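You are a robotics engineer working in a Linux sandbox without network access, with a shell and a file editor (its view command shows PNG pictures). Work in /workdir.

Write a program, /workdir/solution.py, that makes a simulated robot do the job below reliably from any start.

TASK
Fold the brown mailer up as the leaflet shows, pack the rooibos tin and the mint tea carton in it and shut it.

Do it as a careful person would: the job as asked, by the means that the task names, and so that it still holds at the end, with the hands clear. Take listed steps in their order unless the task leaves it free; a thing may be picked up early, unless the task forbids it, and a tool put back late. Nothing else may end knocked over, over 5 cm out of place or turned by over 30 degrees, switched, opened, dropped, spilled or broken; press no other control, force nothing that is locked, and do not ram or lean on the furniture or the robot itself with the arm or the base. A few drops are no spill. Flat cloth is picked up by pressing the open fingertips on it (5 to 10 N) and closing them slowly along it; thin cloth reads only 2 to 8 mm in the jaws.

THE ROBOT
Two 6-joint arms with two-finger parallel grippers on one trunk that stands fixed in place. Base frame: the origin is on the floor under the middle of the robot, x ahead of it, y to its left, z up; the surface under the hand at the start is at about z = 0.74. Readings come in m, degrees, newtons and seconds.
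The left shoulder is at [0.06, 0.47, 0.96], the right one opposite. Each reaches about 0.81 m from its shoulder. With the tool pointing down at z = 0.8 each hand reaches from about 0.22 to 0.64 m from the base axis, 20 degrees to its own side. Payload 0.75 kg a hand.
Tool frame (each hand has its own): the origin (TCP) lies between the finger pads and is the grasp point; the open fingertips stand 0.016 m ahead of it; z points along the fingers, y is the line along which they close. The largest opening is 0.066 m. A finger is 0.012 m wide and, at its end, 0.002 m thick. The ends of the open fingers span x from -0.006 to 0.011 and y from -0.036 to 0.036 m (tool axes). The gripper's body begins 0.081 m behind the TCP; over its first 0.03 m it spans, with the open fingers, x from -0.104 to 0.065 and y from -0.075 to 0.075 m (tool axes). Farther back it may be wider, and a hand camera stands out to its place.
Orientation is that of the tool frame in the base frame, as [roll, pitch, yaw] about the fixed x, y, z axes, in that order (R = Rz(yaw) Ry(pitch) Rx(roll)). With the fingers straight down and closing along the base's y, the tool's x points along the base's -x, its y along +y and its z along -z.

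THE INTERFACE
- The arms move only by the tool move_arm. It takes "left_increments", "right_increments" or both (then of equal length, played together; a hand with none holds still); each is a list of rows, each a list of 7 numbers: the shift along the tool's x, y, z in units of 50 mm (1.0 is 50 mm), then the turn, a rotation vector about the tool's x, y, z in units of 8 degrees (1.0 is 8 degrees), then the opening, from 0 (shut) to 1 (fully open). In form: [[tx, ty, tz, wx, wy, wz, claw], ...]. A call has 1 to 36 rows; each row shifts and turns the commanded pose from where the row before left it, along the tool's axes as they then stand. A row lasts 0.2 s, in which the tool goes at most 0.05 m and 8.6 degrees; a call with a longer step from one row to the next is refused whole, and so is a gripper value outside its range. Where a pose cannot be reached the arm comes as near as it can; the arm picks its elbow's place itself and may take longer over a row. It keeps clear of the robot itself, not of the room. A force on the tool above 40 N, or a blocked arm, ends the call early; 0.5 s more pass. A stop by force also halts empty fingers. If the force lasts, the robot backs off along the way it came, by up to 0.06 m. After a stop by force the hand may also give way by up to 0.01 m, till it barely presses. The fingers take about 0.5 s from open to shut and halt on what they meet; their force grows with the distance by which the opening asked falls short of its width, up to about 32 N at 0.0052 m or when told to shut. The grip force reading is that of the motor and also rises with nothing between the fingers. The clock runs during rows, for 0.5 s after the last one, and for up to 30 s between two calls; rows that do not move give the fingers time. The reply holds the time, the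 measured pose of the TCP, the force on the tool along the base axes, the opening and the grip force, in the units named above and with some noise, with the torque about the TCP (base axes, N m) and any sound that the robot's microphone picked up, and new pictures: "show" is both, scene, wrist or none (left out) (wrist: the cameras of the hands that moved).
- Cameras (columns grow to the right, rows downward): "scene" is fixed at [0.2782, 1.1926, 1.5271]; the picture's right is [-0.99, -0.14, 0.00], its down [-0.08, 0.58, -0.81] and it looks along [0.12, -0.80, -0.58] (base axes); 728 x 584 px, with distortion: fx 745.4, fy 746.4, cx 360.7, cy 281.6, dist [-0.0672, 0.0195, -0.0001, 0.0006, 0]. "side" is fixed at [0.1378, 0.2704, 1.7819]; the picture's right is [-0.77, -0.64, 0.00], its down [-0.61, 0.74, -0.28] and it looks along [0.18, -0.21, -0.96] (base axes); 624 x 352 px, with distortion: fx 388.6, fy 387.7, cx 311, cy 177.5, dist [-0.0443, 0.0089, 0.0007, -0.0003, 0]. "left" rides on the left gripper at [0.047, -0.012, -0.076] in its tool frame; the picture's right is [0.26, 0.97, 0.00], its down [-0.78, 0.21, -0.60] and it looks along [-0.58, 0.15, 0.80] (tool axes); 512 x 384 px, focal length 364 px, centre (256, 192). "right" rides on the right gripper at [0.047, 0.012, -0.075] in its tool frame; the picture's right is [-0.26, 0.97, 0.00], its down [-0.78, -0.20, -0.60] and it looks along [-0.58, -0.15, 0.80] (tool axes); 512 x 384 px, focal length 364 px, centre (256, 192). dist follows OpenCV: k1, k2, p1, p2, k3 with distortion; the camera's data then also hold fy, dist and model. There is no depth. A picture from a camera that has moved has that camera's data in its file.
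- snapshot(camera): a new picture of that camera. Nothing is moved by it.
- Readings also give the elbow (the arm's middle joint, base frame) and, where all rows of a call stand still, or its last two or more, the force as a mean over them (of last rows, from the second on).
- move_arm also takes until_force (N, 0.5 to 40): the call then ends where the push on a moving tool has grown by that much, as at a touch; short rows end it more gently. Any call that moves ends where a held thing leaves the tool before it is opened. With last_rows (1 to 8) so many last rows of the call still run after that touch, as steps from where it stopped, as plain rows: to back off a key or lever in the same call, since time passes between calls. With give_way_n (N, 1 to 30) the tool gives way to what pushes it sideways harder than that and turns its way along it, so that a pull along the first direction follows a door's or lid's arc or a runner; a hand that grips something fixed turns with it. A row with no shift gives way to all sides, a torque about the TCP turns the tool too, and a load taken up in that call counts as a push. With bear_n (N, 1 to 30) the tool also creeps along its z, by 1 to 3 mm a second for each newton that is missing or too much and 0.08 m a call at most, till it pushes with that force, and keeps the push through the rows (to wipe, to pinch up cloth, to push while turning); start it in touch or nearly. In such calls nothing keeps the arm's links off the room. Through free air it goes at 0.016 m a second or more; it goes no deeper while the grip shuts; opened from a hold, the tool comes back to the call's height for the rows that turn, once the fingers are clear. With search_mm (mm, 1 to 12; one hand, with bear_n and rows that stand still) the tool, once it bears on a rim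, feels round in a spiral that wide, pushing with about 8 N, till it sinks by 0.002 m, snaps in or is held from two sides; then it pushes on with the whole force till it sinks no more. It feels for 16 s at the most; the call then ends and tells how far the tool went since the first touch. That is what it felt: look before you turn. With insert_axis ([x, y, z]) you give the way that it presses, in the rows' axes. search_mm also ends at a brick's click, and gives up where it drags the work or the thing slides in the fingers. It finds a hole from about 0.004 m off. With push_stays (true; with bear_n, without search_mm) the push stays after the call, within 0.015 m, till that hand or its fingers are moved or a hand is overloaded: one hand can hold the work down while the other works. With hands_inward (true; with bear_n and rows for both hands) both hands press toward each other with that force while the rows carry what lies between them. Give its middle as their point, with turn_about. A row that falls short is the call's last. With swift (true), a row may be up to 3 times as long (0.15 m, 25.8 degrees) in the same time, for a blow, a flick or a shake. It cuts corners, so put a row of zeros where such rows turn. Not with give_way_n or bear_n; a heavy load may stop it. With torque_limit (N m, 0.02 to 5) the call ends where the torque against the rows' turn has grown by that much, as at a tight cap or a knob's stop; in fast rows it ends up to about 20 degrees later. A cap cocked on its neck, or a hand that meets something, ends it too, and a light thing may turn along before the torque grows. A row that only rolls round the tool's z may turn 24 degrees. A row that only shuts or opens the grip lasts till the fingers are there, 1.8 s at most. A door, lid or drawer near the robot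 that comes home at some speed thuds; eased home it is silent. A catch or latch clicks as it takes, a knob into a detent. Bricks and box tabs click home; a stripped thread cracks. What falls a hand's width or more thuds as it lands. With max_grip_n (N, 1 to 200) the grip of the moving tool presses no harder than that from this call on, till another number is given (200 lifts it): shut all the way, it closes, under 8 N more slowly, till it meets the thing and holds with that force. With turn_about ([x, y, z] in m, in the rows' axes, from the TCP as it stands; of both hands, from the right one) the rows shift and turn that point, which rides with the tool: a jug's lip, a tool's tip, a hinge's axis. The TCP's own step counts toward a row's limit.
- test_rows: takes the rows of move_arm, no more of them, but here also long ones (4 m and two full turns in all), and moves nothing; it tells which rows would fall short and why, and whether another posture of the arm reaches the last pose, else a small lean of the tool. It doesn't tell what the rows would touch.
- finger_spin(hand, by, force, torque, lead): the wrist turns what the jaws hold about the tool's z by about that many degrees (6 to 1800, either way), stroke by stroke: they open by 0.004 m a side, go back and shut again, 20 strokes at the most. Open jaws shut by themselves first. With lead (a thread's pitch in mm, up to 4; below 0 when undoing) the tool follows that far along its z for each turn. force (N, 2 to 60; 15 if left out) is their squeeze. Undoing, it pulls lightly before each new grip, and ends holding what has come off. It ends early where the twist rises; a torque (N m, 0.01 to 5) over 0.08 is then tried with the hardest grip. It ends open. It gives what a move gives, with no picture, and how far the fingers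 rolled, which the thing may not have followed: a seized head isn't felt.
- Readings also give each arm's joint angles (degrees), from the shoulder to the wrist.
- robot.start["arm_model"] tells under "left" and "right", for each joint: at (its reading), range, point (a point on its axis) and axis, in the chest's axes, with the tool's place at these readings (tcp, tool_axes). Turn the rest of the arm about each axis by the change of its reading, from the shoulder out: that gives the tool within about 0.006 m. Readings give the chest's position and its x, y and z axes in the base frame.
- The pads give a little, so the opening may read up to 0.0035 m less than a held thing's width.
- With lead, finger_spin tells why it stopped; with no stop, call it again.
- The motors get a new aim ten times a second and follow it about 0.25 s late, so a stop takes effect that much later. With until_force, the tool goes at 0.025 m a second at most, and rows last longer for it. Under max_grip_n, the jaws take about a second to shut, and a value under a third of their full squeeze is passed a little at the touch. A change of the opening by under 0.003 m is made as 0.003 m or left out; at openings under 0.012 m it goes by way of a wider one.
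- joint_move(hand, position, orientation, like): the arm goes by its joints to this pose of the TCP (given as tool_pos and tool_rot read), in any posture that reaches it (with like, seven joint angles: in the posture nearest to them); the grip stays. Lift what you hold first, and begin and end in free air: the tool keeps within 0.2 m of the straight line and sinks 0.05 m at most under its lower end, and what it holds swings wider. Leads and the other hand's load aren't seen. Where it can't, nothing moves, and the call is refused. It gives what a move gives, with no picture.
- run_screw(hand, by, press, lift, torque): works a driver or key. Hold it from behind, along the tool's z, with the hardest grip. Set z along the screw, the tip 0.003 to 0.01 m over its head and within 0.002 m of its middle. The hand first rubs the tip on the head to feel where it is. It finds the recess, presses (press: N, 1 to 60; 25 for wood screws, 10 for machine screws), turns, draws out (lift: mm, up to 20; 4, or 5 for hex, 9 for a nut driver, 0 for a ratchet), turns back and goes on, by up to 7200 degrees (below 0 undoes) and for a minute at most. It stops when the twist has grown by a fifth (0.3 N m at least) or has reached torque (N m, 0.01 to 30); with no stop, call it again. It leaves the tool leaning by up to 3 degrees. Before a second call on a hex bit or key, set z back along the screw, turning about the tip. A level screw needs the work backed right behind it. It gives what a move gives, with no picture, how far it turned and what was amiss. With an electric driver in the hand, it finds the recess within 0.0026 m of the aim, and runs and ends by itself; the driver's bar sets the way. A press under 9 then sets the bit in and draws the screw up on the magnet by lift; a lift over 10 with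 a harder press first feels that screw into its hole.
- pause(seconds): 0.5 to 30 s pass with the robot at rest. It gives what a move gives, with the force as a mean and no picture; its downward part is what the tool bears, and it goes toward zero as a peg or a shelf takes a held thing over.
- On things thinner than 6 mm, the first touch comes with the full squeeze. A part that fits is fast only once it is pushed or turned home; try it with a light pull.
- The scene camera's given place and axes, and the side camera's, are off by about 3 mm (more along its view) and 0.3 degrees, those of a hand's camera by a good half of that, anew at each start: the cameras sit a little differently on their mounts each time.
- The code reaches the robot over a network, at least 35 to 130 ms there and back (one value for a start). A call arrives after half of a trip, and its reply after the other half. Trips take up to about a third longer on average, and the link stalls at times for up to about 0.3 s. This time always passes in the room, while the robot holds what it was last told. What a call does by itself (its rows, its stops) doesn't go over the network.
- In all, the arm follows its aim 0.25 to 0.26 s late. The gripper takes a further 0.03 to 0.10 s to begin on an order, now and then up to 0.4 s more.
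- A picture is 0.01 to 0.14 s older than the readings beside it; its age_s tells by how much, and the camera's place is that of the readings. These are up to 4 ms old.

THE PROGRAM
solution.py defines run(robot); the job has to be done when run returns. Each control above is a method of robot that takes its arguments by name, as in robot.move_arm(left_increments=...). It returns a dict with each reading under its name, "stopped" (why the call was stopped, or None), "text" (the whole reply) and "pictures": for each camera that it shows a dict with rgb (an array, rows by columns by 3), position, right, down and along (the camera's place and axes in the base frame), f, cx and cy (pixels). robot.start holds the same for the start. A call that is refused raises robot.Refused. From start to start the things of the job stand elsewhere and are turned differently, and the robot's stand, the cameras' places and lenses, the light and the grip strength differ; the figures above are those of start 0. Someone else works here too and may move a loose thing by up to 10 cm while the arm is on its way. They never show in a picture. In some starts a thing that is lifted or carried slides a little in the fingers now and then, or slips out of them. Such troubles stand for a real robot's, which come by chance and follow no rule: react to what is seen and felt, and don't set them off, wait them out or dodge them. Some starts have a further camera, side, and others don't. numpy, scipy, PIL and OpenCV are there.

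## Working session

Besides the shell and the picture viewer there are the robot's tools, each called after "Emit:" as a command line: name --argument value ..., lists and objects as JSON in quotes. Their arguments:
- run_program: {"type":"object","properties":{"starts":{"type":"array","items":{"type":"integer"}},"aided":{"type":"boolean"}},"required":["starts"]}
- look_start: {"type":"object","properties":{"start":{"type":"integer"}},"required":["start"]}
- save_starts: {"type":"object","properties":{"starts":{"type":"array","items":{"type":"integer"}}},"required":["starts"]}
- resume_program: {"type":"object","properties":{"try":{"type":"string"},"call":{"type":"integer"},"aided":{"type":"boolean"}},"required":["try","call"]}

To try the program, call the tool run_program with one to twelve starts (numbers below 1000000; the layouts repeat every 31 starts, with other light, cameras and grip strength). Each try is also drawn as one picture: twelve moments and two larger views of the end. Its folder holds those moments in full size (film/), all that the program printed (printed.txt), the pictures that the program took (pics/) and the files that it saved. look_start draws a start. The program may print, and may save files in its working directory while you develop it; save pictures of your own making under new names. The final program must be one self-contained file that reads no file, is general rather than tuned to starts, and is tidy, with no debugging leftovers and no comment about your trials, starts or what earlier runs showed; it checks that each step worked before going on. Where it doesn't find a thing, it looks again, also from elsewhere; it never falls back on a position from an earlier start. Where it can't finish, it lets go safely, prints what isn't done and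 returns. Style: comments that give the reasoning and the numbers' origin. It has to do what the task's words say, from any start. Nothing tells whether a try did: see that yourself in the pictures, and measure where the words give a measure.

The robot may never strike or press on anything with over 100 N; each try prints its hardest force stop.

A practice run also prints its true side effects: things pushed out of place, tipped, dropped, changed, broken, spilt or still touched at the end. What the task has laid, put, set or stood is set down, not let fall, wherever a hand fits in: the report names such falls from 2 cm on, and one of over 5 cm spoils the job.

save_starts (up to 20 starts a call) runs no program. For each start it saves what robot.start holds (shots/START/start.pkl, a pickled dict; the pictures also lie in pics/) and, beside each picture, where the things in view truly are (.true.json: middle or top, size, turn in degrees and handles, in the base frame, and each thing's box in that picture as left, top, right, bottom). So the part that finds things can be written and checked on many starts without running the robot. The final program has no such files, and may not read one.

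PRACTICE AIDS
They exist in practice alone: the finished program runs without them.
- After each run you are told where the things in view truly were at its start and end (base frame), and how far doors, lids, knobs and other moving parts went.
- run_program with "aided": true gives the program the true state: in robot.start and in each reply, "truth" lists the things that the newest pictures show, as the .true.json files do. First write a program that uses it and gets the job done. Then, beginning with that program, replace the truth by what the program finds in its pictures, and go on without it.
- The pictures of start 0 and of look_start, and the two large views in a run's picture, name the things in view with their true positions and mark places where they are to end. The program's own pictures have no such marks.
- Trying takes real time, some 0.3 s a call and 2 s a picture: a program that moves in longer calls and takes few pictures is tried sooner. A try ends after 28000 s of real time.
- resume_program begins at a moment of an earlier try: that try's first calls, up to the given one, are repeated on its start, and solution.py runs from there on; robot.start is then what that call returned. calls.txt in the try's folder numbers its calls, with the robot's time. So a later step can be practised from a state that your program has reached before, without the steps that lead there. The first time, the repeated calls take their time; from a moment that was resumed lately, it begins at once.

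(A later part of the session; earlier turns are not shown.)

Emit:
run_program --starts '[31018,31007,31013,31027,31028,31029,31023,31026,31030,31006,31010,31017]' --aided true

```text
start 31018: the program ran to its end; ended at 912 s after 357 calls; force stops 0; side effects: none; picture: runs/098_start31018/film.png
truly, at the start (base frame, m): brown mailer middle [0.304, -0.007, 0.741], turned -88.0 degrees; rooibos tin middle [0.378, 0.309, 0.749], turned -57.0 degrees; brown mailer inside top [0.308, -0.007, 0.743], turned -88.0 degrees; mint tea carton middle [0.396, -0.294, 0.749], turned 32.0 degrees; brown mailer right inner wall middle [0.312, -0.206, 0.741], turned to 0.0 degrees (shut 90.0, open 0.0); brown mailer right wall top middle [0.311, -0.172, 0.741], turned to 0.0 degrees (shut 90.0, open 0.0); brown mailer right back ear middle [0.396, -0.123, 0.741], turned to 0.0 degrees (shut 90.0, open 0.0); brown mailer right outer wall middle [0.31, -0.137, 0.741], turned to -0.0 degrees (shut 90.0, open 0.0); brown mailer right lid wing middle [0.483, -0.11, 0.741], turned to 0.0 degrees (shut 90.0, open 0.0); brown mailer right front ear middle [0.223, -0.13, 0.741], turned to -0.0 degrees (shut 90.0, open 0.0); brown mailer back wall middle [0.392, -0.003, 0.741], turned to -0.0 degrees (shut 90.0, open 0.0); brown mailer left outer wall middle [0.299, 0.123, 0.741], turned to -0.0 degrees (shut 90.0, open 0.0); brown mailer lid middle [0.479, 0.0, 0.741], turned to -0.0 degrees (shut 90.0, open 0.0); brown mailer left front ear middle [0.213, 0.11, 0.741], turned to -0.0 degrees (shut 90.0, open 0.0); brown mailer left wall top middle [0.298, 0.158, 0.741], turned to 0.0 degrees (shut 90.0, open 0.0); brown mailer front wall middle [0.217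, -0.01, 0.741], turned to 0.0 degrees (shut 90.0, open 0.0)
truly, at the end (base frame, m): brown mailer middle [0.367, 0.006, 0.741], turned -90.0 degrees; rooibos tin middle [0.372, 0.042, 0.752], turned 0.0 degrees; brown mailer inside top [0.371, 0.006, 0.743], turned -90.0 degrees; mint tea carton middle [0.373, -0.032, 0.752], turned -179.0 degrees; brown mailer left wall top middle [0.367, 0.101, 0.805], turned to 80.4 degrees (shut 90.0, open 0.0); brown mailer right wall top middle [0.366, -0.09, 0.805], turned to 80.2 degrees (shut 90.0, open 0.0); brown mailer left outer wall middle [0.367, 0.104, 0.773], turned to 89.6 degrees (shut 90.0, open 0.0); brown mailer right outer wall middle [0.366, -0.093, 0.773], turned to 89.6 degrees (shut 90.0, open 0.0); brown mailer left back ear middle [0.398, 0.101, 0.771], turned to 89.5 degrees (shut 90.0, open 0.0); brown mailer left inner wall middle [0.367, 0.097, 0.775], turned to 98.9 degrees (shut 90.0, open 0.0); brown mailer left front ear middle [0.335, 0.101, 0.772], turned to 89.5 degrees (shut 90.0, open 0.0); brown mailer right back ear middle [0.397, -0.089, 0.771], turned to 89.5 degrees (shut 90.0, open 0.0); brown mailer right inner wall middle [0.366, -0.086, 0.775], turned to 99.0 degrees (shut 90.0, open 0.0); brown mailer left lid wing middle [0.368, 0.089, 0.779], turned to 97.9 degrees (shut 90.0, open 0.0); brown mailer right front ear middle [0.335, -0.089, 0.772], turned to 89.5 degrees (shut 90.0, open 0.0); brown mailer right lid wing middle [0.368, -0.078, 0.779], turned to 98.3 degrees (shut 90.0, open 0.0)
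truly, parts that move: brown mailer right inner wall turns from 90 (shut) to 0 (open) degrees: 0 at the start, -0.1 to 111.4 on the way, 99 at the end; brown mailer right wall top turns from 90 (shut) to 0 (open) degrees: 0 at the start, -1.3 to 92.9 on the way, 80.2 at the end; brown mailer right back ear turns from 90 (shut) to 0 (open) degrees: 0 at the start, -13.5 to 172 on the way, 89.5 at the end; brown mailer right outer wall turns from 90 (shut) to 0 (open) degrees: -0 at the start, -0.1 to 91.5 on the way, 89.6 at the end; brown mailer right lid wing turns from 90 (shut) to 0 (open) degrees: 0 at the start, -0.2 to 172 on the way, 98.3 at the end; brown mailer right front ear turns from 90 (shut) to 0 (open) degrees: -0 at the start, -44.5 to 172 on the way, 89.5 at the end; brown mailer back wall turns from 90 (shut) to 0 (open) degrees: -0 at the start, -0.1 to 148 on the way, 90.9 at the end; brown mailer left outer wall turns from 90 (shut) to 0 (open) degrees: -0 at the start, -0.1 to 90.6 on the way, 89.6 at the end

start 31007: the program ran to its end; ended at 896 s after 329 calls; force stops 0; side effects: none; picture: runs/098_start31007/film.png
truly, at the start (base frame, m): brown mailer middle [0.33, 0.035, 0.741], turned -118.0 degrees; rooibos tin middle [0.23, 0.249, 0.749], turned 11.0 degrees; brown mailer inside top [0.333, 0.033, 0.743], turned -118.0 degrees; mint tea carton middle [0.245, -0.286, 0.749], turned 89.0 degrees; brown mailer left outer wall middle [0.391, 0.149, 0.741], turned to -0.0 degrees (shut 90.0, open 0.0); brown mailer left wall top middle [0.407, 0.18, 0.741], turned to 0.0 degrees (shut 90.0, open 0.0); brown mailer left inner wall middle [0.424, 0.21, 0.741], turned to 0.0 degrees (shut 90.0, open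 0.0); brown mailer left front ear middle [0.31, 0.181, 0.741], turned to -0.0 degrees (shut 90.0, open 0.0); brown mailer left back ear middle [0.463, 0.1, 0.741], turned to 0.0 degrees (shut 90.0, open 0.0); brown mailer front wall middle [0.252, 0.076, 0.741], turned to 0.0 degrees (shut 90.0, open 0.0); brown mailer back wall middle [0.407, -0.007, 0.741], turned to -0.0 degrees (shut 90.0, open 0.0); brown mailer left lid wing middle [0.536, 0.05, 0.741], turned to 0.0 degrees (shut 90.0, open 0.0); brown mailer lid middle [0.484, -0.047, 0.741], turned to -0.0 degrees (shut 90.0, open 0.0); brown mailer right wall top middle [0.252, -0.111, 0.741], turned to 0.0 degrees (shut 90.0, open 0.0); brown mailer right outer wall middle [0.268, -0.08, 0.741], turned to -0.0 degrees (shut 90.0, open 0.0); brown mailer right inner wall middle [0.236, -0.141, 0.741], turned to 0.0 degrees (shut 90.0, open 0.0)
truly, at the end (base frame, m): brown mailer middle [0.378, 0.005, 0.741], turned -89.0 degrees; rooibos tin middle [0.381, 0.04, 0.752], turned -179.0 degrees; brown mailer inside top [0.382, 0.005, 0.743], turned -89.0 degrees; mint tea carton middle [0.382, -0.033, 0.752], turned -178.0 degrees; brown mailer left wall top middle [0.376, 0.1, 0.805], turned to 80.9 degrees (shut 90.0, open 0.0); brown mailer right wall top middle [0.379, -0.09, 0.805], turned to 80.8 degrees (shut 90.0, open 0.0); brown mailer left outer wall middle [0.376, 0.103, 0.773], turned to 89.6 degrees (shut 90.0, open 0.0); brown mailer right outer wall middle [0.379, -0.094, 0.773], turned to 89.6 degrees (shut 90.0, open 0.0); brown mailer left inner wall middle [0.377, 0.096, 0.775], turned to 98.4 degrees (shut 90.0, open 0.0); brown mailer left back ear middle [0.407, 0.1, 0.771], turned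 to 89.5 degrees (shut 90.0, open 0.0); brown mailer right inner wall middle [0.379, -0.087, 0.775], turned to 98.5 degrees (shut 90.0, open 0.0); brown mailer left front ear middle [0.345, 0.1, 0.772], turned to 89.5 degrees (shut 90.0, open 0.0); brown mailer right front ear middle [0.347, -0.091, 0.772], turned to 89.5 degrees (shut 90.0, open 0.0); brown mailer right back ear middle [0.41, -0.09, 0.771], turned to 89.5 degrees (shut 90.0, open 0.0); brown mailer left lid wing middle [0.378, 0.09, 0.779], turned to 94.7 degrees (shut 90.0, open 0.0); brown mailer right lid wing middle [0.38, -0.08, 0.779], turned to 95.3 degrees (shut 90.0, open 0.0)
truly, parts that move: brown mailer left outer wall turns from 90 (shut) to 0 (open) degrees: -0 at the start, -0.1 to 90.6 on the way, 89.6 at the end; brown mailer left wall top turns from 90 (shut) to 0 (open) degrees: 0 at the start, -0.1 to 95.6 on the way, 80.9 at the end; brown mailer left inner wall turns from 90 (shut) to 0 (open) degrees: 0 at the start, 0 to 106 on the way, 98.4 at the end; brown mailer left front ear turns from 90 (shut) to 0 (open) degrees: -0 at the start, -38 to 172 on the way, 89.5 at the end; brown mailer left back ear turns from 90 (shut) to 0 (open) degrees: 0 at the start, -27.8 to 172 on the way, 89.5 at the end; brown mailer front wall turns from 90 (shut) to 0 (open) degrees: 0 at the start, 0 to 149.3 on the way, 89.4 at the end; brown mailer back wall turns from 90 (shut) to 0 (open) degrees: -0 at the start, -0.1 to 147.7 on the way, 90.9 at the end; brown mailer left lid wing turns from 90 (shut) to 0 (open) degrees: 0 at the start, -12.9 to 166.6 on the way, 94.7 at the end

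start 31013: the program ran to its end; ended at 868 s after 325 calls; force stops 0; side effects: none; picture: runs/098_start31013/film.png
truly, at the start (base frame, m): brown mailer middle [0.292, 0.003, 0.741], turned -104.0 degrees; rooibos tin middle [0.378, 0.35, 0.749], turned 60.0 degrees; brown mailer inside top [0.296, 0.002, 0.743], turned -104.0 degrees; mint tea carton middle [0.375, -0.289, 0.749], turned 169.0 degrees; brown mailer right back ear middle [0.346, -0.135, 0.741], turned to 0.0 degrees (shut 90.0, open 0.0); brown mailer right lid wing middle [0.434, -0.147, 0.741], turned to 0.0 degrees (shut 90.0, open 0.0); brown mailer right outer wall middle [0.26, -0.123, 0.741], turned to -0.0 degrees (shut 90.0, open 0.0); brown mailer right wall top middle [0.251, -0.157, 0.741], turned to 0.0 degrees (shut 90.0, open 0.0); brown mailer right inner wall middle [0.242, -0.19, 0.741], turned to 0.0 degrees (shut 90.0, open 0.0); brown mailer back wall middle [0.377, -0.019, 0.741], turned to -0.0 degrees (shut 90.0, open 0.0); brown mailer lid middle [0.461, -0.04, 0.741], turned to -0.0 degrees (shut 90.0, open 0.0); brown mailer left outer wall middle [0.324, 0.129, 0.741], turned to -0.0 degrees (shut 90.0, open 0.0); brown mailer left wall top middle [0.333, 0.163, 0.741], turned to 0.0 degrees (shut 90.0, open 0.0); brown mailer left inner wall middle [0.341, 0.196, 0.741], turned to 0.0 degrees (shut 90.0, open 0.0); brown mailer left front ear middle [0.238, 0.141, 0.741], turned to -0.0 degrees (shut 90.0, open 0.0); brown mailer left back ear middle [0.406, 0.098, 0.741], turned to 0.0 degrees (shut 90.0, open 0.0)
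truly, at the end (base frame, m): brown mailer middle [0.373, 0.004, 0.741], turned -87.0 degrees; rooibos tin middle [0.38, 0.043, 0.752], turned 2.0 degrees; brown mailer inside top [0.377, 0.004, 0.743], turned -87.0 degrees; mint tea carton middle [0.381, -0.034, 0.752], turned 3.0 degrees; brown mailer left wall top middle [0.368, 0.099, 0.805], turned to 81.9 degrees (shut 90.0, open 0.0); brown mailer right wall top middle [0.378, -0.091, 0.805], turned to 81.6 degrees (shut 90.0, open 0.0); brown mailer left outer wall middle [0.368, 0.102, 0.773], turned to 89.6 degrees (shut 90.0, open 0.0); brown mailer right outer wall middle [0.378, -0.095, 0.773], turned to 89.6 degrees (shut 90.0, open 0.0); brown mailer left back ear middle [0.399, 0.1, 0.771], turned to 89.5 degrees (shut 90.0, open 0.0); brown mailer left inner wall middle [0.368, 0.095, 0.774], turned to 97.4 degrees (shut 90.0, open 0.0); brown mailer right front ear middle [0.346, -0.093, 0.772], turned to 89.5 degrees (shut 90.0, open 0.0); brown mailer right inner wall middle [0.377, -0.087, 0.775], turned to 97.6 degrees (shut 90.0, open 0.0); brown mailer left front ear middle [0.336, 0.097, 0.772], turned to 89.5 degrees (shut 90.0, open 0.0); brown mailer right back ear middle [0.409, -0.09, 0.771], turned to 89.5 degrees (shut 90.0, open 0.0); brown mailer left lid wing middle [0.37, 0.087, 0.779], turned to 98.5 degrees (shut 90.0, open 0.0); brown mailer right lid wing middle [0.378, -0.08, 0.779], turned to 98.0 degrees (shut 90.0, open 0.0)
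truly, parts that move: brown mailer right back ear turns from 90 (shut) to 0 (open) degrees: 0 at the start, -13 to 172 on the way, 89.5 at the end; brown mailer right lid wing turns from 90 (shut) to 0 (open) degrees: 0 at the start, -0.3 to 172 on the way, 98 at the end; brown mailer right outer wall turns from 90 (shut) to 0 (open) degrees: -0 at the start, -0 to 90.9 on the way, 89.6 at the end; brown mailer right wall top turns from 90 (shut) to 0 (open) degrees: 0 at the start, -0.2 to 92.9 on the way, 81.6 at the end; brown mailer right inner wall turns from 90 (shut) to 0 (open) degrees: 0 at the start, -0.1 to 109.8 on the way, 97.6 at the end; brown mailer back wall turns from 90 (shut) to 0 (open) degrees: -0 at the start, -0.1 to 147.1 on the way, 90.9 at the end; brown mailer lid turns from 90 (shut) to 0 (open) degrees: -0 at the start, -3.9 to 91.5 on the way, 91.5 at the end; brown mailer left outer wall turns from 90 (shut) to 0 (open) degrees: -0 at the start, -0.1 to 90.6 on the way, 89.6 at the end

start 31027: the program ran to its end; ended at 907 s after 339 calls; force stops 0; side effects: none; picture: runs/098_start31027/film.png
truly, at the start (base frame, m): brown mailer middle [0.271, 0.002, 0.741], turned -65.0 degrees; rooibos tin middle [0.294, 0.313, 0.749], turned 172.0 degrees; brown mailer inside top [0.275, 0.004, 0.743], turned -65.0 degrees; mint tea carton middle [0.477, -0.262, 0.749], turned -79.0 degrees; brown mailer right wall top middle [0.342, -0.147, 0.741], turned to 0.0 degrees (shut 90.0, open 0.0); brown mailer right outer wall middle [0.327, -0.116, 0.741], turned to -0.0 degrees (shut 90.0, open 0.0); brown mailer right inner wall middle [0.357, -0.178, 0.741], turned to 0.0 degrees (shut 90.0, open 0.0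); brown mailer left lid wing middle [0.382, 0.176, 0.741], turned to 0.0 degrees (shut 90.0, open 0.0); brown mailer right front ear middle [0.244, -0.144, 0.741], turned to -0.0 degrees (shut 90.0, open 0.0); brown mailer left back ear middle [0.298, 0.147, 0.741], turned to 0.0 degrees (shut 90.0, open 0.0); brown mailer right back ear middle [0.401, -0.069, 0.741], turned to 0.0 degrees (shut 90.0, open 0.0); brown mailer lid middle [0.429, 0.077, 0.741], turned to -0.0 degrees (shut 90.0, open 0.0); brown mailer front wall middle [0.192, -0.036, 0.741], turned to 0.0 degrees (shut 90.0, open 0.0); brown mailer left wall top middle [0.201, 0.151, 0.741], turned to 0.0 degrees (shut 90.0, open 0.0); brown mailer left outer wall middle [0.215, 0.119, 0.741], turned to -0.0 degrees (shut 90.0, open 0.0); brown mailer left inner wall middle [0.186, 0.182, 0.741], turned to 0.0 degrees (shut 90.0, open 0.0)
truly, at the end (base frame, m): brown mailer middle [0.376, 0.005, 0.741], turned -89.0 degrees; rooibos tin middle [0.379, 0.042, 0.752], turned 0.0 degrees; brown mailer inside top [0.38, 0.005, 0.743], turned -89.0 degrees; mint tea carton middle [0.381, -0.03, 0.752], turned 1.0 degrees; brown mailer left wall top middle [0.374, 0.1, 0.805], turned to 80.6 degrees (shut 90.0, open 0.0); brown mailer right wall top middle [0.377, -0.091, 0.805], turned to 79.5 degrees (shut 90.0, open 0.0); brown mailer left outer wall middle [0.374, 0.103, 0.773], turned to 89.6 degrees (shut 90.0, open 0.0); brown mailer right outer wall middle [0.377, -0.094, 0.773], turned to 89.7 degrees (shut 90.0, open 0.0); brown mailer left back ear middle [0.405, 0.1, 0.771], turned to 89.5 degrees (shut 90.0, open 0.0); brown mailer left inner wall middle [0.374, 0.096, 0.775], turned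 to 98.7 degrees (shut 90.0, open 0.0); brown mailer right inner wall middle [0.377, -0.087, 0.775], turned to 99.7 degrees (shut 90.0, open 0.0); brown mailer right front ear middle [0.345, -0.091, 0.772], turned to 89.5 degrees (shut 90.0, open 0.0); brown mailer right back ear middle [0.408, -0.09, 0.771], turned to 89.5 degrees (shut 90.0, open 0.0); brown mailer left lid wing middle [0.375, 0.088, 0.779], turned to 98.1 degrees (shut 90.0, open 0.0); brown mailer right lid wing middle [0.378, -0.079, 0.779], turned to 98.3 degrees (shut 90.0, open 0.0); brown mailer lid middle [0.376, 0.005, 0.802], turned to 91.5 degrees (shut 90.0, open 0.0)
truly, parts that move: brown mailer right wall top turns from 90 (shut) to 0 (open) degrees: 0 at the start, -1.4 to 91.4 on the way, 79.5 at the end; brown mailer right outer wall turns from 90 (shut) to 0 (open) degrees: -0 at the start, -0.1 to 92.1 on the way, 89.7 at the end; brown mailer right inner wall turns from 90 (shut) to 0 (open) degrees: 0 at the start, -0.1 to 109.4 on the way, 99.7 at the end; brown mailer left lid wing turns from 90 (shut) to 0 (open) degrees: 0 at the start, -15.8 to 172 on the way, 98.1 at the end; brown mailer right front ear turns from 90 (shut) to 0 (open) degrees: -0 at the start, -33.2 to 172 on the way, 89.5 at the end; brown mailer left back ear turns from 90 (shut) to 0 (open) degrees: 0 at the start, -23.9 to 172 on the way, 89.5 at the end; brown mailer right back ear turns from 90 (shut) to 0 (open) degrees: 0 at the start, -11.9 to 172 on the way, 89.5 at the end; brown mailer lid turns from 90 (shut) to 0 (open) degrees: -0 at the start, -5.1 to 91.5 on the way, 91.5 at the end

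start 31028: the program ran to its end; ended at 883 s after 324 calls; force stops 0; side effects: none; picture: runs/098_start31028/film.png
truly, at the start (base frame, m): brown mailer middle [0.295, -0.032, 0.741], turned -88.0 degrees; rooibos tin middle [0.35, 0.355, 0.749], turned -101.0 degrees; brown mailer inside top [0.299, -0.032, 0.743], turned -88.0 degrees; mint tea carton middle [0.44, -0.235, 0.749], turned -109.0 degrees; brown mailer right back ear middle [0.386, -0.149, 0.741], turned to 0.0 degrees (shut 90.0, open 0.0); brown mailer right lid wing middle [0.474, -0.136, 0.741], turned to 0.0 degrees (shut 90.0, open 0.0); brown mailer right outer wall middle [0.3, -0.162, 0.741], turned to -0.0 degrees (shut 90.0, open 0.0); brown mailer right wall top middle [0.301, -0.197, 0.741], turned to 0.0 degrees (shut 90.0, open 0.0); brown mailer right inner wall middle [0.303, -0.231, 0.741], turned to 0.0 degrees (shut 90.0, open 0.0); brown mailer back wall middle [0.383, -0.029, 0.741], turned to -0.0 degrees (shut 90.0, open 0.0); brown mailer lid middle [0.47, -0.026, 0.741], turned to -0.0 degrees (shut 90.0, open 0.0); brown mailer right front ear middle [0.213, -0.155, 0.741], turned to -0.0 degrees (shut 90.0, open 0.0); brown mailer left wall top middle [0.289, 0.133, 0.741], turned to 0.0 degrees (shut 90.0, open 0.0); brown mailer left inner wall middle [0.288, 0.167, 0.741], turned to 0.0 degrees (shut 90.0, open 0.0); brown mailer left outer wall middle [0.29, 0.098, 0.741], turned to -0.0 degrees (shut 90.0, open 0.0); brown mailer left back ear middle [0.377, 0.091, 0.741], turned to 0.0 degrees (shut 90.0, open 0.0)
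truly, at the end (base frame, m): brown mailer middle [0.38, -0.005, 0.741], turned -92.0 degrees; rooibos tin middle [0.387, 0.031, 0.752], turned 179.0 degrees; brown mailer inside top [0.384, -0.005, 0.743], turned -92.0 degrees; mint tea carton middle [0.385, -0.045, 0.752], turned 180.0 degrees; brown mailer right wall top middle [0.378, -0.1, 0.805], turned to 81.8 degrees (shut 90.0, open 0.0); brown mailer left wall top middle [0.383, 0.09, 0.805], turned to 87.7 degrees (shut 90.0, open 0.0); brown mailer right outer wall middle [0.378, -0.103, 0.773], turned to 89.6 degrees (shut 90.0, open 0.0); brown mailer right back ear middle [0.409, -0.101, 0.771], turned to 89.5 degrees (shut 90.0, open 0.0); brown mailer right inner wall middle [0.378, -0.096, 0.774], turned to 97.5 degrees (shut 90.0, open 0.0); brown mailer left outer wall middle [0.383, 0.094, 0.773], turned to 89.6 degrees (shut 90.0, open 0.0); brown mailer right front ear middle [0.346, -0.099, 0.772], turned to 89.5 degrees (shut 90.0, open 0.0); brown mailer right lid wing middle [0.379, -0.089, 0.779], turned to 98.1 degrees (shut 90.0, open 0.0); brown mailer left inner wall middle [0.383, 0.086, 0.774], turned to 91.7 degrees (shut 90.0, open 0.0); brown mailer left back ear middle [0.414, 0.089, 0.771], turned to 89.5 degrees (shut 90.0, open 0.0); brown mailer left lid wing middle [0.384, 0.079, 0.779], turned to 98.5 degrees (shut 90.0, open 0.0); brown mailer lid middle [0.381, -0.005, 0.802], turned to 91.5 degrees (shut 90.0, open 0.0)
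truly, parts that move: brown mailer right back ear turns from 90 (shut) to 0 (open) degrees: 0 at the start, -13.9 to 172 on the way, 89.5 at the end; brown mailer right lid wing turns from 90 (shut) to 0 (open) degrees: 0 at the start, -0.1 to 172 on the way, 98.1 at the end; brown mailer right outer wall turns from 90 (shut) to 0 (open) degrees: -0 at the start, -0 to 91 on the way, 89.6 at the end; brown mailer right wall top turns from 90 (shut) to 0 (open) degrees: 0 at the start, -0.1 to 95.2 on the way, 81.8 at the end; brown mailer right inner wall turns from 90 (shut) to 0 (open) degrees: 0 at the start, -0.1 to 109.3 on the way, 97.5 at the end; brown mailer back wall turns from 90 (shut) to 0 (open) degrees: -0 at the start, -0.1 to 148.1 on the way, 90.9 at the end; brown mailer lid turns from 90 (shut) to 0 (open) degrees: -0 at the start, -5.1 to 91.5 on the way, 91.5 at the end; brown mailer right front ear turns from 90 (shut) to 0 (open) degrees: -0 at the start, -37.5 to 172 on the way, 89.5 at the end

start 31029: the program ran to its end; ended at 905 s after 339 calls; force stops 0; side effects: none; picture: runs/098_start31029/film.png
truly, at the start (base frame, m): brown mailer middle [0.305, 0.089, 0.741], turned -114.0 degrees; rooibos tin middle [0.305, 0.388, 0.749], turned 151.0 degrees; brown mailer inside top [0.308, 0.087, 0.743], turned -114.0 degrees; mint tea carton middle [0.328, -0.229, 0.749], turned -1.0 degrees; brown mailer right back ear middle [0.335, -0.056, 0.741], turned to 0.0 degrees (shut 90.0, open 0.0); brown mailer back wall middle [0.385, 0.053, 0.741], turned to -0.0 degrees (shut 90.0, open 0.0); brown mailer right lid wing middle [0.42, -0.083, 0.741], turned to 0.0 degrees (shut 90.0, open 0.0); brown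 mailer left inner wall middle [0.386, 0.271, 0.741], turned to 0.0 degrees (shut 90.0, open 0.0); brown mailer right outer wall middle [0.252, -0.03, 0.741], turned to -0.0 degrees (shut 90.0, open 0.0); brown mailer lid middle [0.464, 0.018, 0.741], turned to -0.0 degrees (shut 90.0, open 0.0); brown mailer left wall top middle [0.372, 0.239, 0.741], turned to 0.0 degrees (shut 90.0, open 0.0); brown mailer right wall top middle [0.238, -0.062, 0.741], turned to 0.0 degrees (shut 90.0, open 0.0); brown mailer left outer wall middle [0.358, 0.207, 0.741], turned to -0.0 degrees (shut 90.0, open 0.0); brown mailer right inner wall middle [0.224, -0.093, 0.741], turned to 0.0 degrees (shut 90.0, open 0.0); brown mailer left back ear middle [0.433, 0.163, 0.741], turned to 0.0 degrees (shut 90.0, open 0.0); brown mailer tuck flap middle [0.54, -0.016, 0.741], turned to -0.0 degrees (shut 90.0, open 0.0)
truly, at the end (base frame, m): brown mailer middle [0.383, -0.001, 0.741], turned -91.0 degrees; rooibos tin middle [0.39, 0.036, 0.752], turned -1.0 degrees; brown mailer inside top [0.387, -0.001, 0.743], turned -91.0 degrees; mint tea carton middle [0.389, -0.039, 0.752], turned -180.0 degrees; brown mailer right wall top middle [0.38, -0.096, 0.805], turned to 81.5 degrees (shut 90.0, open 0.0); brown mailer right outer wall middle [0.38, -0.099, 0.773], turned to 89.6 degrees (shut 90.0, open 0.0); brown mailer left wall top middle [0.385, 0.095, 0.805], turned to 82.0 degrees (shut 90.0, open 0.0); brown mailer right back ear middle [0.411, -0.096, 0.771], turned to 89.5 degrees (shut 90.0, open 0.0); brown mailer right inner wall middle [0.38, -0.092, 0.775], turned to 97.8 degrees (shut 90.0, open 0.0); brown mailer right front ear middle [0.349, -0.095, 0.772],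 turned to 89.5 degrees (shut 90.0, open 0.0); brown mailer right lid wing middle [0.382, -0.084, 0.779], turned to 98.5 degrees (shut 90.0, open 0.0); brown mailer left outer wall middle [0.385, 0.098, 0.773], turned to 89.6 degrees (shut 90.0, open 0.0); brown mailer left front ear middle [0.353, 0.095, 0.772], turned to 89.5 degrees (shut 90.0, open 0.0); brown mailer left inner wall middle [0.385, 0.091, 0.774], turned to 97.3 degrees (shut 90.0, open 0.0); brown mailer left back ear middle [0.416, 0.094, 0.771], turned to 89.5 degrees (shut 90.0, open 0.0); brown mailer left lid wing middle [0.386, 0.083, 0.779], turned to 98.1 degrees (shut 90.0, open 0.0)
truly, parts that move: brown mailer right back ear turns from 90 (shut) to 0 (open) degrees: 0 at the start, -13 to 172 on the way, 89.5 at the end; brown mailer back wall turns from 90 (shut) to 0 (open) degrees: -0 at the start, -0.1 to 147 on the way, 90.9 at the end; brown mailer right lid wing turns from 90 (shut) to 0 (open) degrees: 0 at the start, -0.3 to 172 on the way, 98.5 at the end; brown mailer left inner wall turns from 90 (shut) to 0 (open) degrees: 0 at the start, -0.1 to 105.8 on the way, 97.3 at the end; brown mailer right outer wall turns from 90 (shut) to 0 (open) degrees: -0 at the start, -0.1 to 91 on the way, 89.6 at the end; brown mailer lid turns from 90 (shut) to 0 (open) degrees: -0 at the start, -5.3 to 91.5 on the way, 91.5 at the end; brown mailer left wall top turns from 90 (shut) to 0 (open) degrees: 0 at the start, -0.2 to 98.3 on the way, 82 at the end; brown mailer right wall top turns from 90 (shut) to 0 (open) degrees: 0 at the start, -1.1 to 95.1 on the way, 81.5 at the end

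start 31023: the program ran to its end; ended at 896 s after 347 calls; force stops 1, the hardest at 40 N; side effects: none; picture: runs/098_start31023/film.png
truly, at the start (base frame, m): brown mailer middle [0.354, 0.009, 0.741], turned -88.0 degrees; rooibos tin middle [0.506, 0.273, 0.749], turned -129.0 degrees; brown mailer inside top [0.358, 0.009, 0.743], turned -88.0 degrees; mint tea carton middle [0.276, -0.292, 0.749], turned -69.0 degrees; brown mailer left outer wall middle [0.351, 0.138, 0.741], turned to -0.0 degrees (shut 90.0, open 0.0); brown mailer left wall top middle [0.35, 0.173, 0.741], turned to 0.0 degrees (shut 90.0, open 0.0); brown mailer left inner wall middle [0.349, 0.208, 0.741], turned to 0.0 degrees (shut 90.0, open 0.0); brown mailer left front ear middle [0.265, 0.126, 0.741], turned to -0.0 degrees (shut 90.0, open 0.0); brown mailer left back ear middle [0.438, 0.131, 0.741], turned to 0.0 degrees (shut 90.0, open 0.0); brown mailer front wall middle [0.267, 0.006, 0.741], turned to 0.0 degrees (shut 90.0, open 0.0); brown mailer back wall middle [0.443, 0.011, 0.741], turned to -0.0 degrees (shut 90.0, open 0.0); brown mailer right wall top middle [0.359, -0.156, 0.741], turned to 0.0 degrees (shut 90.0, open 0.0); brown mailer right outer wall middle [0.358, -0.121, 0.741], turned to -0.0 degrees (shut 90.0, open 0.0); brown mailer right front ear middle [0.271, -0.114, 0.741], turned to -0.0 degrees (shut 90.0, open 0.0); brown mailer right inner wall middle [0.36, -0.191, 0.741], turned to 0.0 degrees (shut 90.0, open 0.0); brown mailer left lid wing middle [0.526, 0.123, 0.741], turned to 0.0 degrees (shut 90.0, open 0.0)
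truly, at the end (base frame, m): brown mailer middle [0.374, -0.012, 0.741], turned -92.0 degrees; rooibos tin middle [0.381, 0.025, 0.752], turned 178.0 degrees; brown mailer inside top [0.378, -0.012, 0.743], turned -92.0 degrees; mint tea carton middle [0.378, -0.052, 0.752], turned 179.0 degrees; brown mailer right wall top middle [0.37, -0.107, 0.805], turned to 81.3 degrees (shut 90.0, open 0.0); brown mailer left wall top middle [0.378, 0.083, 0.805], turned to 81.3 degrees (shut 90.0, open 0.0); brown mailer right outer wall middle [0.37, -0.11, 0.773], turned to 89.6 degrees (shut 90.0, open 0.0); brown mailer left outer wall middle [0.378, 0.087, 0.773], turned to 89.6 degrees (shut 90.0, open 0.0); brown mailer right back ear middle [0.401, -0.108, 0.771], turned to 89.5 degrees (shut 90.0, open 0.0); brown mailer right inner wall middle [0.37, -0.103, 0.775], turned to 98.0 degrees (shut 90.0, open 0.0); brown mailer right front ear middle [0.339, -0.106, 0.772], turned to 89.5 degrees (shut 90.0, open 0.0); brown mailer left inner wall middle [0.378, 0.08, 0.775], turned to 98.0 degrees (shut 90.0, open 0.0); brown mailer right lid wing middle [0.372, -0.096, 0.779], turned to 98.1 degrees (shut 90.0, open 0.0); brown mailer left front ear middle [0.346, 0.084, 0.772], turned to 89.5 degrees (shut 90.0, open 0.0); brown mailer left back ear middle [0.409, 0.082, 0.771], turned to 89.5 degrees (shut 90.0, open 0.0); brown mailer left lid wing middle [0.379, 0.072, 0.779], turned to 96.5 degrees (shut 90.0, open 0.0)
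truly, parts that move: brown mailer left outer wall turns from 90 (shut) to 0 (open) degrees: -0 at the start, -0 to 90.6 on the way, 89.6 at the end; brown mailer left wall top turns from 90 (shut) to 0 (open) degrees: 0 at the start, -0.1 to 98.7 on the way, 81.3 at the end; brown mailer left inner wall turns from 90 (shut) to 0 (open) degrees: 0 at the start, 0 to 108.7 on the way, 98 at the end; brown mailer left front ear turns from 90 (shut) to 0 (open) degrees: -0 at the start, -27.9 to 172 on the way, 89.5 at the end; brown mailer left back ear turns from 90 (shut) to 0 (open) degrees: 0 at the start, -24 to 172 on the way, 89.5 at the end; brown mailer front wall turns from 90 (shut) to 0 (open) degrees: 0 at the start, 0 to 146.8 on the way, 89.3 at the end; brown mailer back wall turns from 90 (shut) to 0 (open) degrees: -0 at the start, -0.1 to 146.4 on the way, 90.9 at the end; brown mailer right wall top turns from 90 (shut) to 0 (open) degrees: 0 at the start, -0.1 to 98.5 on the way, 81.3 at the end

start 31026: the program ran to its end; ended at 894 s after 333 calls; force stops 0; side effects: none; picture: runs/098_start31026/film.png
truly, at the start (base frame, m): brown mailer middle [0.36, -0.132, 0.741], turned -98.0 degrees; rooibos tin middle [0.296, 0.188, 0.749], turned 3.0 degrees; brown mailer inside top [0.364, -0.132, 0.743], turned -98.0 degrees; mint tea carton middle [0.542, -0.437, 0.749], turned -166.0 degrees; brown mailer right inner wall middle [0.332, -0.329, 0.741], turned to 0.0 degrees (shut 90.0, open 0.0); brown mailer right wall top middle [0.337, -0.295, 0.741], turned to 0.0 degrees (shut 90.0, open 0.0); brown mailer right outer wall middle [0.341, -0.26, 0.741], turned to -0.0 degrees (shut 90.0, open 0.0); brown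 mailer right back ear middle [0.429, -0.263, 0.741], turned to 0.0 degrees (shut 90.0, open 0.0); brown mailer right lid wing middle [0.517, -0.265, 0.741], turned to 0.0 degrees (shut 90.0, open 0.0); brown mailer left front ear middle [0.291, -0.001, 0.741], turned to -0.0 degrees (shut 90.0, open 0.0); brown mailer right front ear middle [0.257, -0.238, 0.741], turned to -0.0 degrees (shut 90.0, open 0.0); brown mailer left outer wall middle [0.378, -0.003, 0.741], turned to -0.0 degrees (shut 90.0, open 0.0); brown mailer left wall top middle [0.383, 0.032, 0.741], turned to 0.0 degrees (shut 90.0, open 0.0); brown mailer left inner wall middle [0.387, 0.066, 0.741], turned to 0.0 degrees (shut 90.0, open 0.0); brown mailer front wall middle [0.273, -0.119, 0.741], turned to 0.0 degrees (shut 90.0, open 0.0); brown mailer back wall middle [0.447, -0.144, 0.741], turned to -0.0 degrees (shut 90.0, open 0.0)
truly, at the end (base frame, m): brown mailer middle [0.381, 0.001, 0.741], turned -89.0 degrees; rooibos tin middle [0.386, 0.04, 0.752], turned -180.0 degrees; brown mailer inside top [0.385, 0.001, 0.743], turned -89.0 degrees; mint tea carton middle [0.39, -0.035, 0.752], turned 1.0 degrees; brown mailer left wall top middle [0.38, 0.096, 0.805], turned to 83.7 degrees (shut 90.0, open 0.0); brown mailer right wall top middle [0.382, -0.094, 0.805], turned to 85.0 degrees (shut 90.0, open 0.0); brown mailer left outer wall middle [0.38, 0.099, 0.773], turned to 89.6 degrees (shut 90.0, open 0.0); brown mailer right outer wall middle [0.382, -0.098, 0.773], turned to 89.6 degrees (shut 90.0, open 0.0); brown mailer left back ear middle [0.411, 0.096, 0.771], turned to 89.5 degrees (shut 90.0, open 0.0); brown mailer left inner wall middle [0.38, 0.092, 0.774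], turned to 95.6 degrees (shut 90.0, open 0.0); brown mailer left front ear middle [0.348, 0.096, 0.772], turned to 89.6 degrees (shut 90.0, open 0.0); brown mailer right inner wall middle [0.382, -0.091, 0.774], turned to 94.3 degrees (shut 90.0, open 0.0); brown mailer right front ear middle [0.35, -0.095, 0.772], turned to 89.6 degrees (shut 90.0, open 0.0); brown mailer right back ear middle [0.413, -0.094, 0.771], turned to 89.5 degrees (shut 90.0, open 0.0); brown mailer left lid wing middle [0.381, 0.085, 0.779], turned to 98.2 degrees (shut 90.0, open 0.0); brown mailer right lid wing middle [0.383, -0.083, 0.779], turned to 98.1 degrees (shut 90.0, open 0.0)
truly, parts that move: brown mailer right inner wall turns from 90 (shut) to 0 (open) degrees: 0 at the start, -0.1 to 112 on the way, 94.3 at the end; brown mailer right wall top turns from 90 (shut) to 0 (open) degrees: 0 at the start, -1.7 to 96.6 on the way, 85 at the end; brown mailer right outer wall turns from 90 (shut) to 0 (open) degrees: -0 at the start, -0.1 to 90.8 on the way, 89.6 at the end; brown mailer right back ear turns from 90 (shut) to 0 (open) degrees: 0 at the start, -13.2 to 172 on the way, 89.5 at the end; brown mailer right lid wing turns from 90 (shut) to 0 (open) degrees: 0 at the start, 0 to 172 on the way, 98.1 at the end; brown mailer left front ear turns from 90 (shut) to 0 (open) degrees: -0 at the start, -28.5 to 172 on the way, 89.6 at the end; brown mailer right front ear turns from 90 (shut) to 0 (open) degrees: -0 at the start, -28.5 to 172 on the way, 89.6 at the end; brown mailer left outer wall turns from 90 (shut) to 0 (open) degrees: -0 at the start, -0.1 to 90.6 on the way, 89.6 at the end

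start 31030: the program ran to its end; ended at 878 s after 327 calls; force stops 1, the hardest at 40 N; side effects: none; picture: runs/098_start31030/film.png
truly, at the start (base frame, m): brown mailer middle [0.377, -0.146, 0.741], turned -103.0 degrees; rooibos tin middle [0.321, 0.265, 0.749], turned 64.0 degrees; brown mailer inside top [0.381, -0.147, 0.743], turned -103.0 degrees; mint tea carton middle [0.473, -0.399, 0.749], turned -134.0 degrees; brown mailer left front ear middle [0.32, -0.009, 0.741], turned to -0.0 degrees (shut 90.0, open 0.0); brown mailer left wall top middle [0.414, 0.015, 0.741], turned to 0.0 degrees (shut 90.0, open 0.0); brown mailer left inner wall middle [0.422, 0.048, 0.741], turned to 0.0 degrees (shut 90.0, open 0.0); brown mailer left outer wall middle [0.406, -0.019, 0.741], turned to -0.0 degrees (shut 90.0, open 0.0); brown mailer right back ear middle [0.434, -0.282, 0.741], turned to 0.0 degrees (shut 90.0, open 0.0); brown mailer right inner wall middle [0.332, -0.34, 0.741], turned to 0.0 degrees (shut 90.0, open 0.0); brown mailer right wall top middle [0.34, -0.306, 0.741], turned to 0.0 degrees (shut 90.0, open 0.0); brown mailer right outer wall middle [0.347, -0.272, 0.741], turned to -0.0 degrees (shut 90.0, open 0.0); brown mailer right lid wing middle [0.522, -0.293, 0.741], turned to 0.0 degrees (shut 90.0, open 0.0); brown mailer left back ear middle [0.489, -0.049, 0.741], turned to 0.0 degrees (shut 90.0, open 0.0); brown mailer front wall middle [0.292, -0.126, 0.741], turned to 0.0 degrees (shut 90.0, open 0.0); brown mailer right front ear middle [0.265, -0.243, 0.741], turned to -0.0 degrees (shut 90.0, open 0.0)
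truly, at the end (base frame, m): brown mailer middle [0.374, 0.004, 0.741], turned -89.0 degrees; rooibos tin middle [0.381, 0.042, 0.752], turned 1.0 degrees; brown mailer inside top [0.378, 0.004, 0.743], turned -89.0 degrees; mint tea carton middle [0.379, -0.03, 0.752], turned -179.0 degrees; brown mailer left wall top middle [0.373, 0.099, 0.805], turned to 81.8 degrees (shut 90.0, open 0.0); brown mailer right wall top middle [0.375, -0.091, 0.805], turned to 81.7 degrees (shut 90.0, open 0.0); brown mailer left outer wall middle [0.373, 0.102, 0.773], turned to 89.6 degrees (shut 90.0, open 0.0); brown mailer right outer wall middle [0.375, -0.095, 0.773], turned to 89.6 degrees (shut 90.0, open 0.0); brown mailer left inner wall middle [0.373, 0.095, 0.774], turned to 97.5 degrees (shut 90.0, open 0.0); brown mailer left back ear middle [0.404, 0.099, 0.771], turned to 89.5 degrees (shut 90.0, open 0.0); brown mailer left front ear middle [0.341, 0.099, 0.772], turned to 89.5 degrees (shut 90.0, open 0.0); brown mailer right inner wall middle [0.375, -0.088, 0.775], turned to 97.6 degrees (shut 90.0, open 0.0); brown mailer right front ear middle [0.343, -0.092, 0.772], turned to 89.5 degrees (shut 90.0, open 0.0); brown mailer left lid wing middle [0.374, 0.087, 0.779], turned to 98.3 degrees (shut 90.0, open 0.0); brown mailer right back ear middle [0.406, -0.091, 0.771], turned to 89.5 degrees (shut 90.0, open 0.0); brown mailer right lid wing middle [0.376, -0.08, 0.779], turned to 98.6 degrees (shut 90.0, open 0.0)
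truly, parts that move: brown mailer left front ear turns from 90 (shut) to 0 (open) degrees: -0 at the start, -34.5 to 172 on the way, 89.5 at the end; brown mailer left wall top turns from 90 (shut) to 0 (open) degrees: 0 at the start, -0.1 to 95 on the way, 81.8 at the end; brown mailer left inner wall turns from 90 (shut) to 0 (open) degrees: 0 at the start, 0 to 109.5 on the way, 97.5 at the end; brown mailer left outer wall turns from 90 (shut) to 0 (open) degrees: -0 at the start, -0.1 to 90.7 on the way, 89.6 at the end; brown mailer right back ear turns from 90 (shut) to 0 (open) degrees: 0 at the start, -14.2 to 172 on the way, 89.5 at the end; brown mailer right inner wall turns from 90 (shut) to 0 (open) degrees: 0 at the start, -0.1 to 109.6 on the way, 97.6 at the end; brown mailer right wall top turns from 90 (shut) to 0 (open) degrees: 0 at the start, -0.1 to 98 on the way, 81.7 at the end; brown mailer right outer wall turns from 90 (shut) to 0 (open) degrees: -0 at the start, -0.1 to 90.9 on the way, 89.6 at the end

start 31006: the program ran to its end; ended at 892 s after 337 calls; force stops 0; side effects: none; picture: runs/098_start31006/film.png
truly, at the start (base frame, m): brown mailer middle [0.307, -0.007, 0.741], turned -73.0 degrees; rooibos tin middle [0.368, 0.352, 0.749], turned 49.0 degrees; brown mailer inside top [0.31, -0.006, 0.743], turned -73.0 degrees; mint tea carton middle [0.287, -0.315, 0.749], turned 172.0 degrees; brown mailer left lid wing middle [0.441, 0.15, 0.741], turned to 0.0 degrees (shut 90.0, open 0.0); brown mailer left back ear middle [0.354, 0.133, 0.741], turned to 0.0 degrees (shut 90.0, open 0.0); brown mailer left wall top middle [0.258, 0.15, 0.741], turned to 0.0 degrees (shut 90.0, open 0.0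); brown mailer left outer wall middle [0.268, 0.117, 0.741], turned to -0.0 degrees (shut 90.0, open 0.0); brown mailer left inner wall middle [0.248, 0.183, 0.741], turned to 0.0 degrees (shut 90.0, open 0.0); brown mailer lid middle [0.473, 0.044, 0.741], turned to -0.0 degrees (shut 90.0, open 0.0); brown mailer back wall middle [0.391, 0.019, 0.741], turned to -0.0 degrees (shut 90.0, open 0.0); brown mailer right wall top middle [0.355, -0.165, 0.741], turned to 0.0 degrees (shut 90.0, open 0.0); brown mailer right outer wall middle [0.345, -0.131, 0.741], turned to -0.0 degrees (shut 90.0, open 0.0); brown mailer tuck flap middle [0.552, 0.069, 0.741], turned to -0.0 degrees (shut 90.0, open 0.0); brown mailer right inner wall middle [0.365, -0.197, 0.741], turned to 0.0 degrees (shut 90.0, open 0.0); brown mailer right front ear middle [0.259, -0.147, 0.741], turned to -0.0 degrees (shut 90.0, open 0.0)
truly, at the end (base frame, m): brown mailer middle [0.383, -0.009, 0.741], turned -91.0 degrees; rooibos tin middle [0.385, 0.024, 0.752], turned 0.0 degrees; brown mailer inside top [0.387, -0.009, 0.743], turned -91.0 degrees; mint tea carton middle [0.39, -0.045, 0.752], turned 0.0 degrees; brown mailer right wall top middle [0.381, -0.104, 0.805], turned to 79.7 degrees (shut 90.0, open 0.0); brown mailer left wall top middle [0.385, 0.087, 0.805], turned to 80.6 degrees (shut 90.0, open 0.0); brown mailer right outer wall middle [0.381, -0.107, 0.773], turned to 89.6 degrees (shut 90.0, open 0.0); brown mailer right inner wall middle [0.382, -0.1, 0.775], turned to 99.6 degrees (shut 90.0, open 0.0); brown mailer right back ear middle [0.412, -0.104, 0.771], turned to 89.5 degrees (shut 90.0, open 0.0); brown mailer left outer wall middle [0.385, 0.09, 0.773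], turned to 89.6 degrees (shut 90.0, open 0.0); brown mailer right front ear middle [0.35, -0.103, 0.772], turned to 89.5 degrees (shut 90.0, open 0.0); brown mailer right lid wing middle [0.383, -0.092, 0.779], turned to 97.8 degrees (shut 90.0, open 0.0); brown mailer left inner wall middle [0.385, 0.083, 0.775], turned to 98.7 degrees (shut 90.0, open 0.0); brown mailer left front ear middle [0.353, 0.087, 0.772], turned to 89.5 degrees (shut 90.0, open 0.0); brown mailer left back ear middle [0.416, 0.086, 0.771], turned to 89.5 degrees (shut 90.0, open 0.0); brown mailer left lid wing middle [0.386, 0.077, 0.779], turned to 93.8 degrees (shut 90.0, open 0.0)
truly, parts that move: brown mailer left lid wing turns from 90 (shut) to 0 (open) degrees: 0 at the start, -15.7 to 165.4 on the way, 93.8 at the end; brown mailer left back ear turns from 90 (shut) to 0 (open) degrees: 0 at the start, -26.7 to 172 on the way, 89.5 at the end; brown mailer left wall top turns from 90 (shut) to 0 (open) degrees: 0 at the start, -0.1 to 98.6 on the way, 80.6 at the end; brown mailer left outer wall turns from 90 (shut) to 0 (open) degrees: -0 at the start, -0.1 to 90.6 on the way, 89.6 at the end; brown mailer left inner wall turns from 90 (shut) to 0 (open) degrees: 0 at the start, -0.1 to 105.9 on the way, 98.7 at the end; brown mailer lid turns from 90 (shut) to 0 (open) degrees: -0 at the start, -4.9 to 91.5 on the way, 91.5 at the end; brown mailer back wall turns from 90 (shut) to 0 (open) degrees: -0 at the start, -0.1 to 147.3 on the way, 90.9 at the end; brown mailer right wall top turns from 90 (shut) to 0 (open) degrees: 0 at the start, -0.1 to 93.1 on the way, 79.7 at the end

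start 31010: the program ran to its end; ended at 933 s after 342 calls; force stops 0; side effects: none; picture: runs/098_start31010/film.png
truly, at the start (base frame, m): brown mailer middle [0.374, -0.092, 0.741], turned -69.0 degrees; rooibos tin middle [0.345, 0.251, 0.749], turned -3.0 degrees; brown mailer inside top [0.378, -0.09, 0.743], turned -69.0 degrees; mint tea carton middle [0.341, -0.385, 0.749], turned 109.0 degrees; brown mailer left wall top middle [0.314, 0.062, 0.741], turned to 0.0 degrees (shut 90.0, open 0.0); brown mailer left outer wall middle [0.327, 0.03, 0.741], turned to -0.0 degrees (shut 90.0, open 0.0); brown mailer left inner wall middle [0.302, 0.094, 0.741], turned to 0.0 degrees (shut 90.0, open 0.0); brown mailer left front ear middle [0.25, -0.011, 0.741], turned to -0.0 degrees (shut 90.0, open 0.0); brown mailer right front ear middle [0.337, -0.235, 0.741], turned to -0.0 degrees (shut 90.0, open 0.0); brown mailer right inner wall middle [0.446, -0.277, 0.741], turned to 0.0 degrees (shut 90.0, open 0.0); brown mailer right wall top middle [0.434, -0.245, 0.741], turned to 0.0 degrees (shut 90.0, open 0.0); brown mailer left back ear middle [0.411, 0.052, 0.741], turned to 0.0 degrees (shut 90.0, open 0.0); brown mailer right outer wall middle [0.421, -0.213, 0.741], turned to -0.0 degrees (shut 90.0, open 0.0); brown mailer front wall middle [0.292, -0.123, 0.741], turned to 0.0 degrees (shut 90.0, open 0.0); brown mailer back wall middle [0.456, -0.06, 0.741], turned to -0.0 degrees (shut 90.0, open 0.0); brown mailer right back ear middle [0.498, -0.172, 0.741], turned to 0.0 degrees (shut 90.0, open 0.0)
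truly, at the end (base frame, m): brown mailer middle [0.38, -0.005, 0.741], turned -90.0 degrees; rooibos tin middle [0.384, 0.029, 0.752], turned 180.0 degrees; brown mailer inside top [0.384, -0.005, 0.743], turned -90.0 degrees; mint tea carton middle [0.388, -0.042, 0.752], turned -179.0 degrees; brown mailer right wall top middle [0.379, -0.1, 0.805], turned to 82.0 degrees (shut 90.0, open 0.0); brown mailer left wall top middle [0.38, 0.09, 0.805], turned to 82.2 degrees (shut 90.0, open 0.0); brown mailer right outer wall middle [0.379, -0.104, 0.773], turned to 89.6 degrees (shut 90.0, open 0.0); brown mailer right inner wall middle [0.379, -0.096, 0.774], turned to 97.3 degrees (shut 90.0, open 0.0); brown mailer right back ear middle [0.41, -0.1, 0.771], turned to 89.5 degrees (shut 90.0, open 0.0); brown mailer right front ear middle [0.348, -0.1, 0.772], turned to 89.5 degrees (shut 90.0, open 0.0); brown mailer left outer wall middle [0.38, 0.093, 0.773], turned to 89.6 degrees (shut 90.0, open 0.0); brown mailer right lid wing middle [0.381, -0.089, 0.779], turned to 98.6 degrees (shut 90.0, open 0.0); brown mailer left inner wall middle [0.38, 0.086, 0.774], turned to 97.1 degrees (shut 90.0, open 0.0); brown mailer left back ear middle [0.411, 0.09, 0.771], turned to 89.5 degrees (shut 90.0, open 0.0); brown mailer left front ear middle [0.349, 0.09, 0.772], turned to 89.5 degrees (shut 90.0, open 0.0); brown mailer left lid wing middle [0.381, 0.08, 0.779], turned to 95.8 degrees (shut 90.0, open 0.0)
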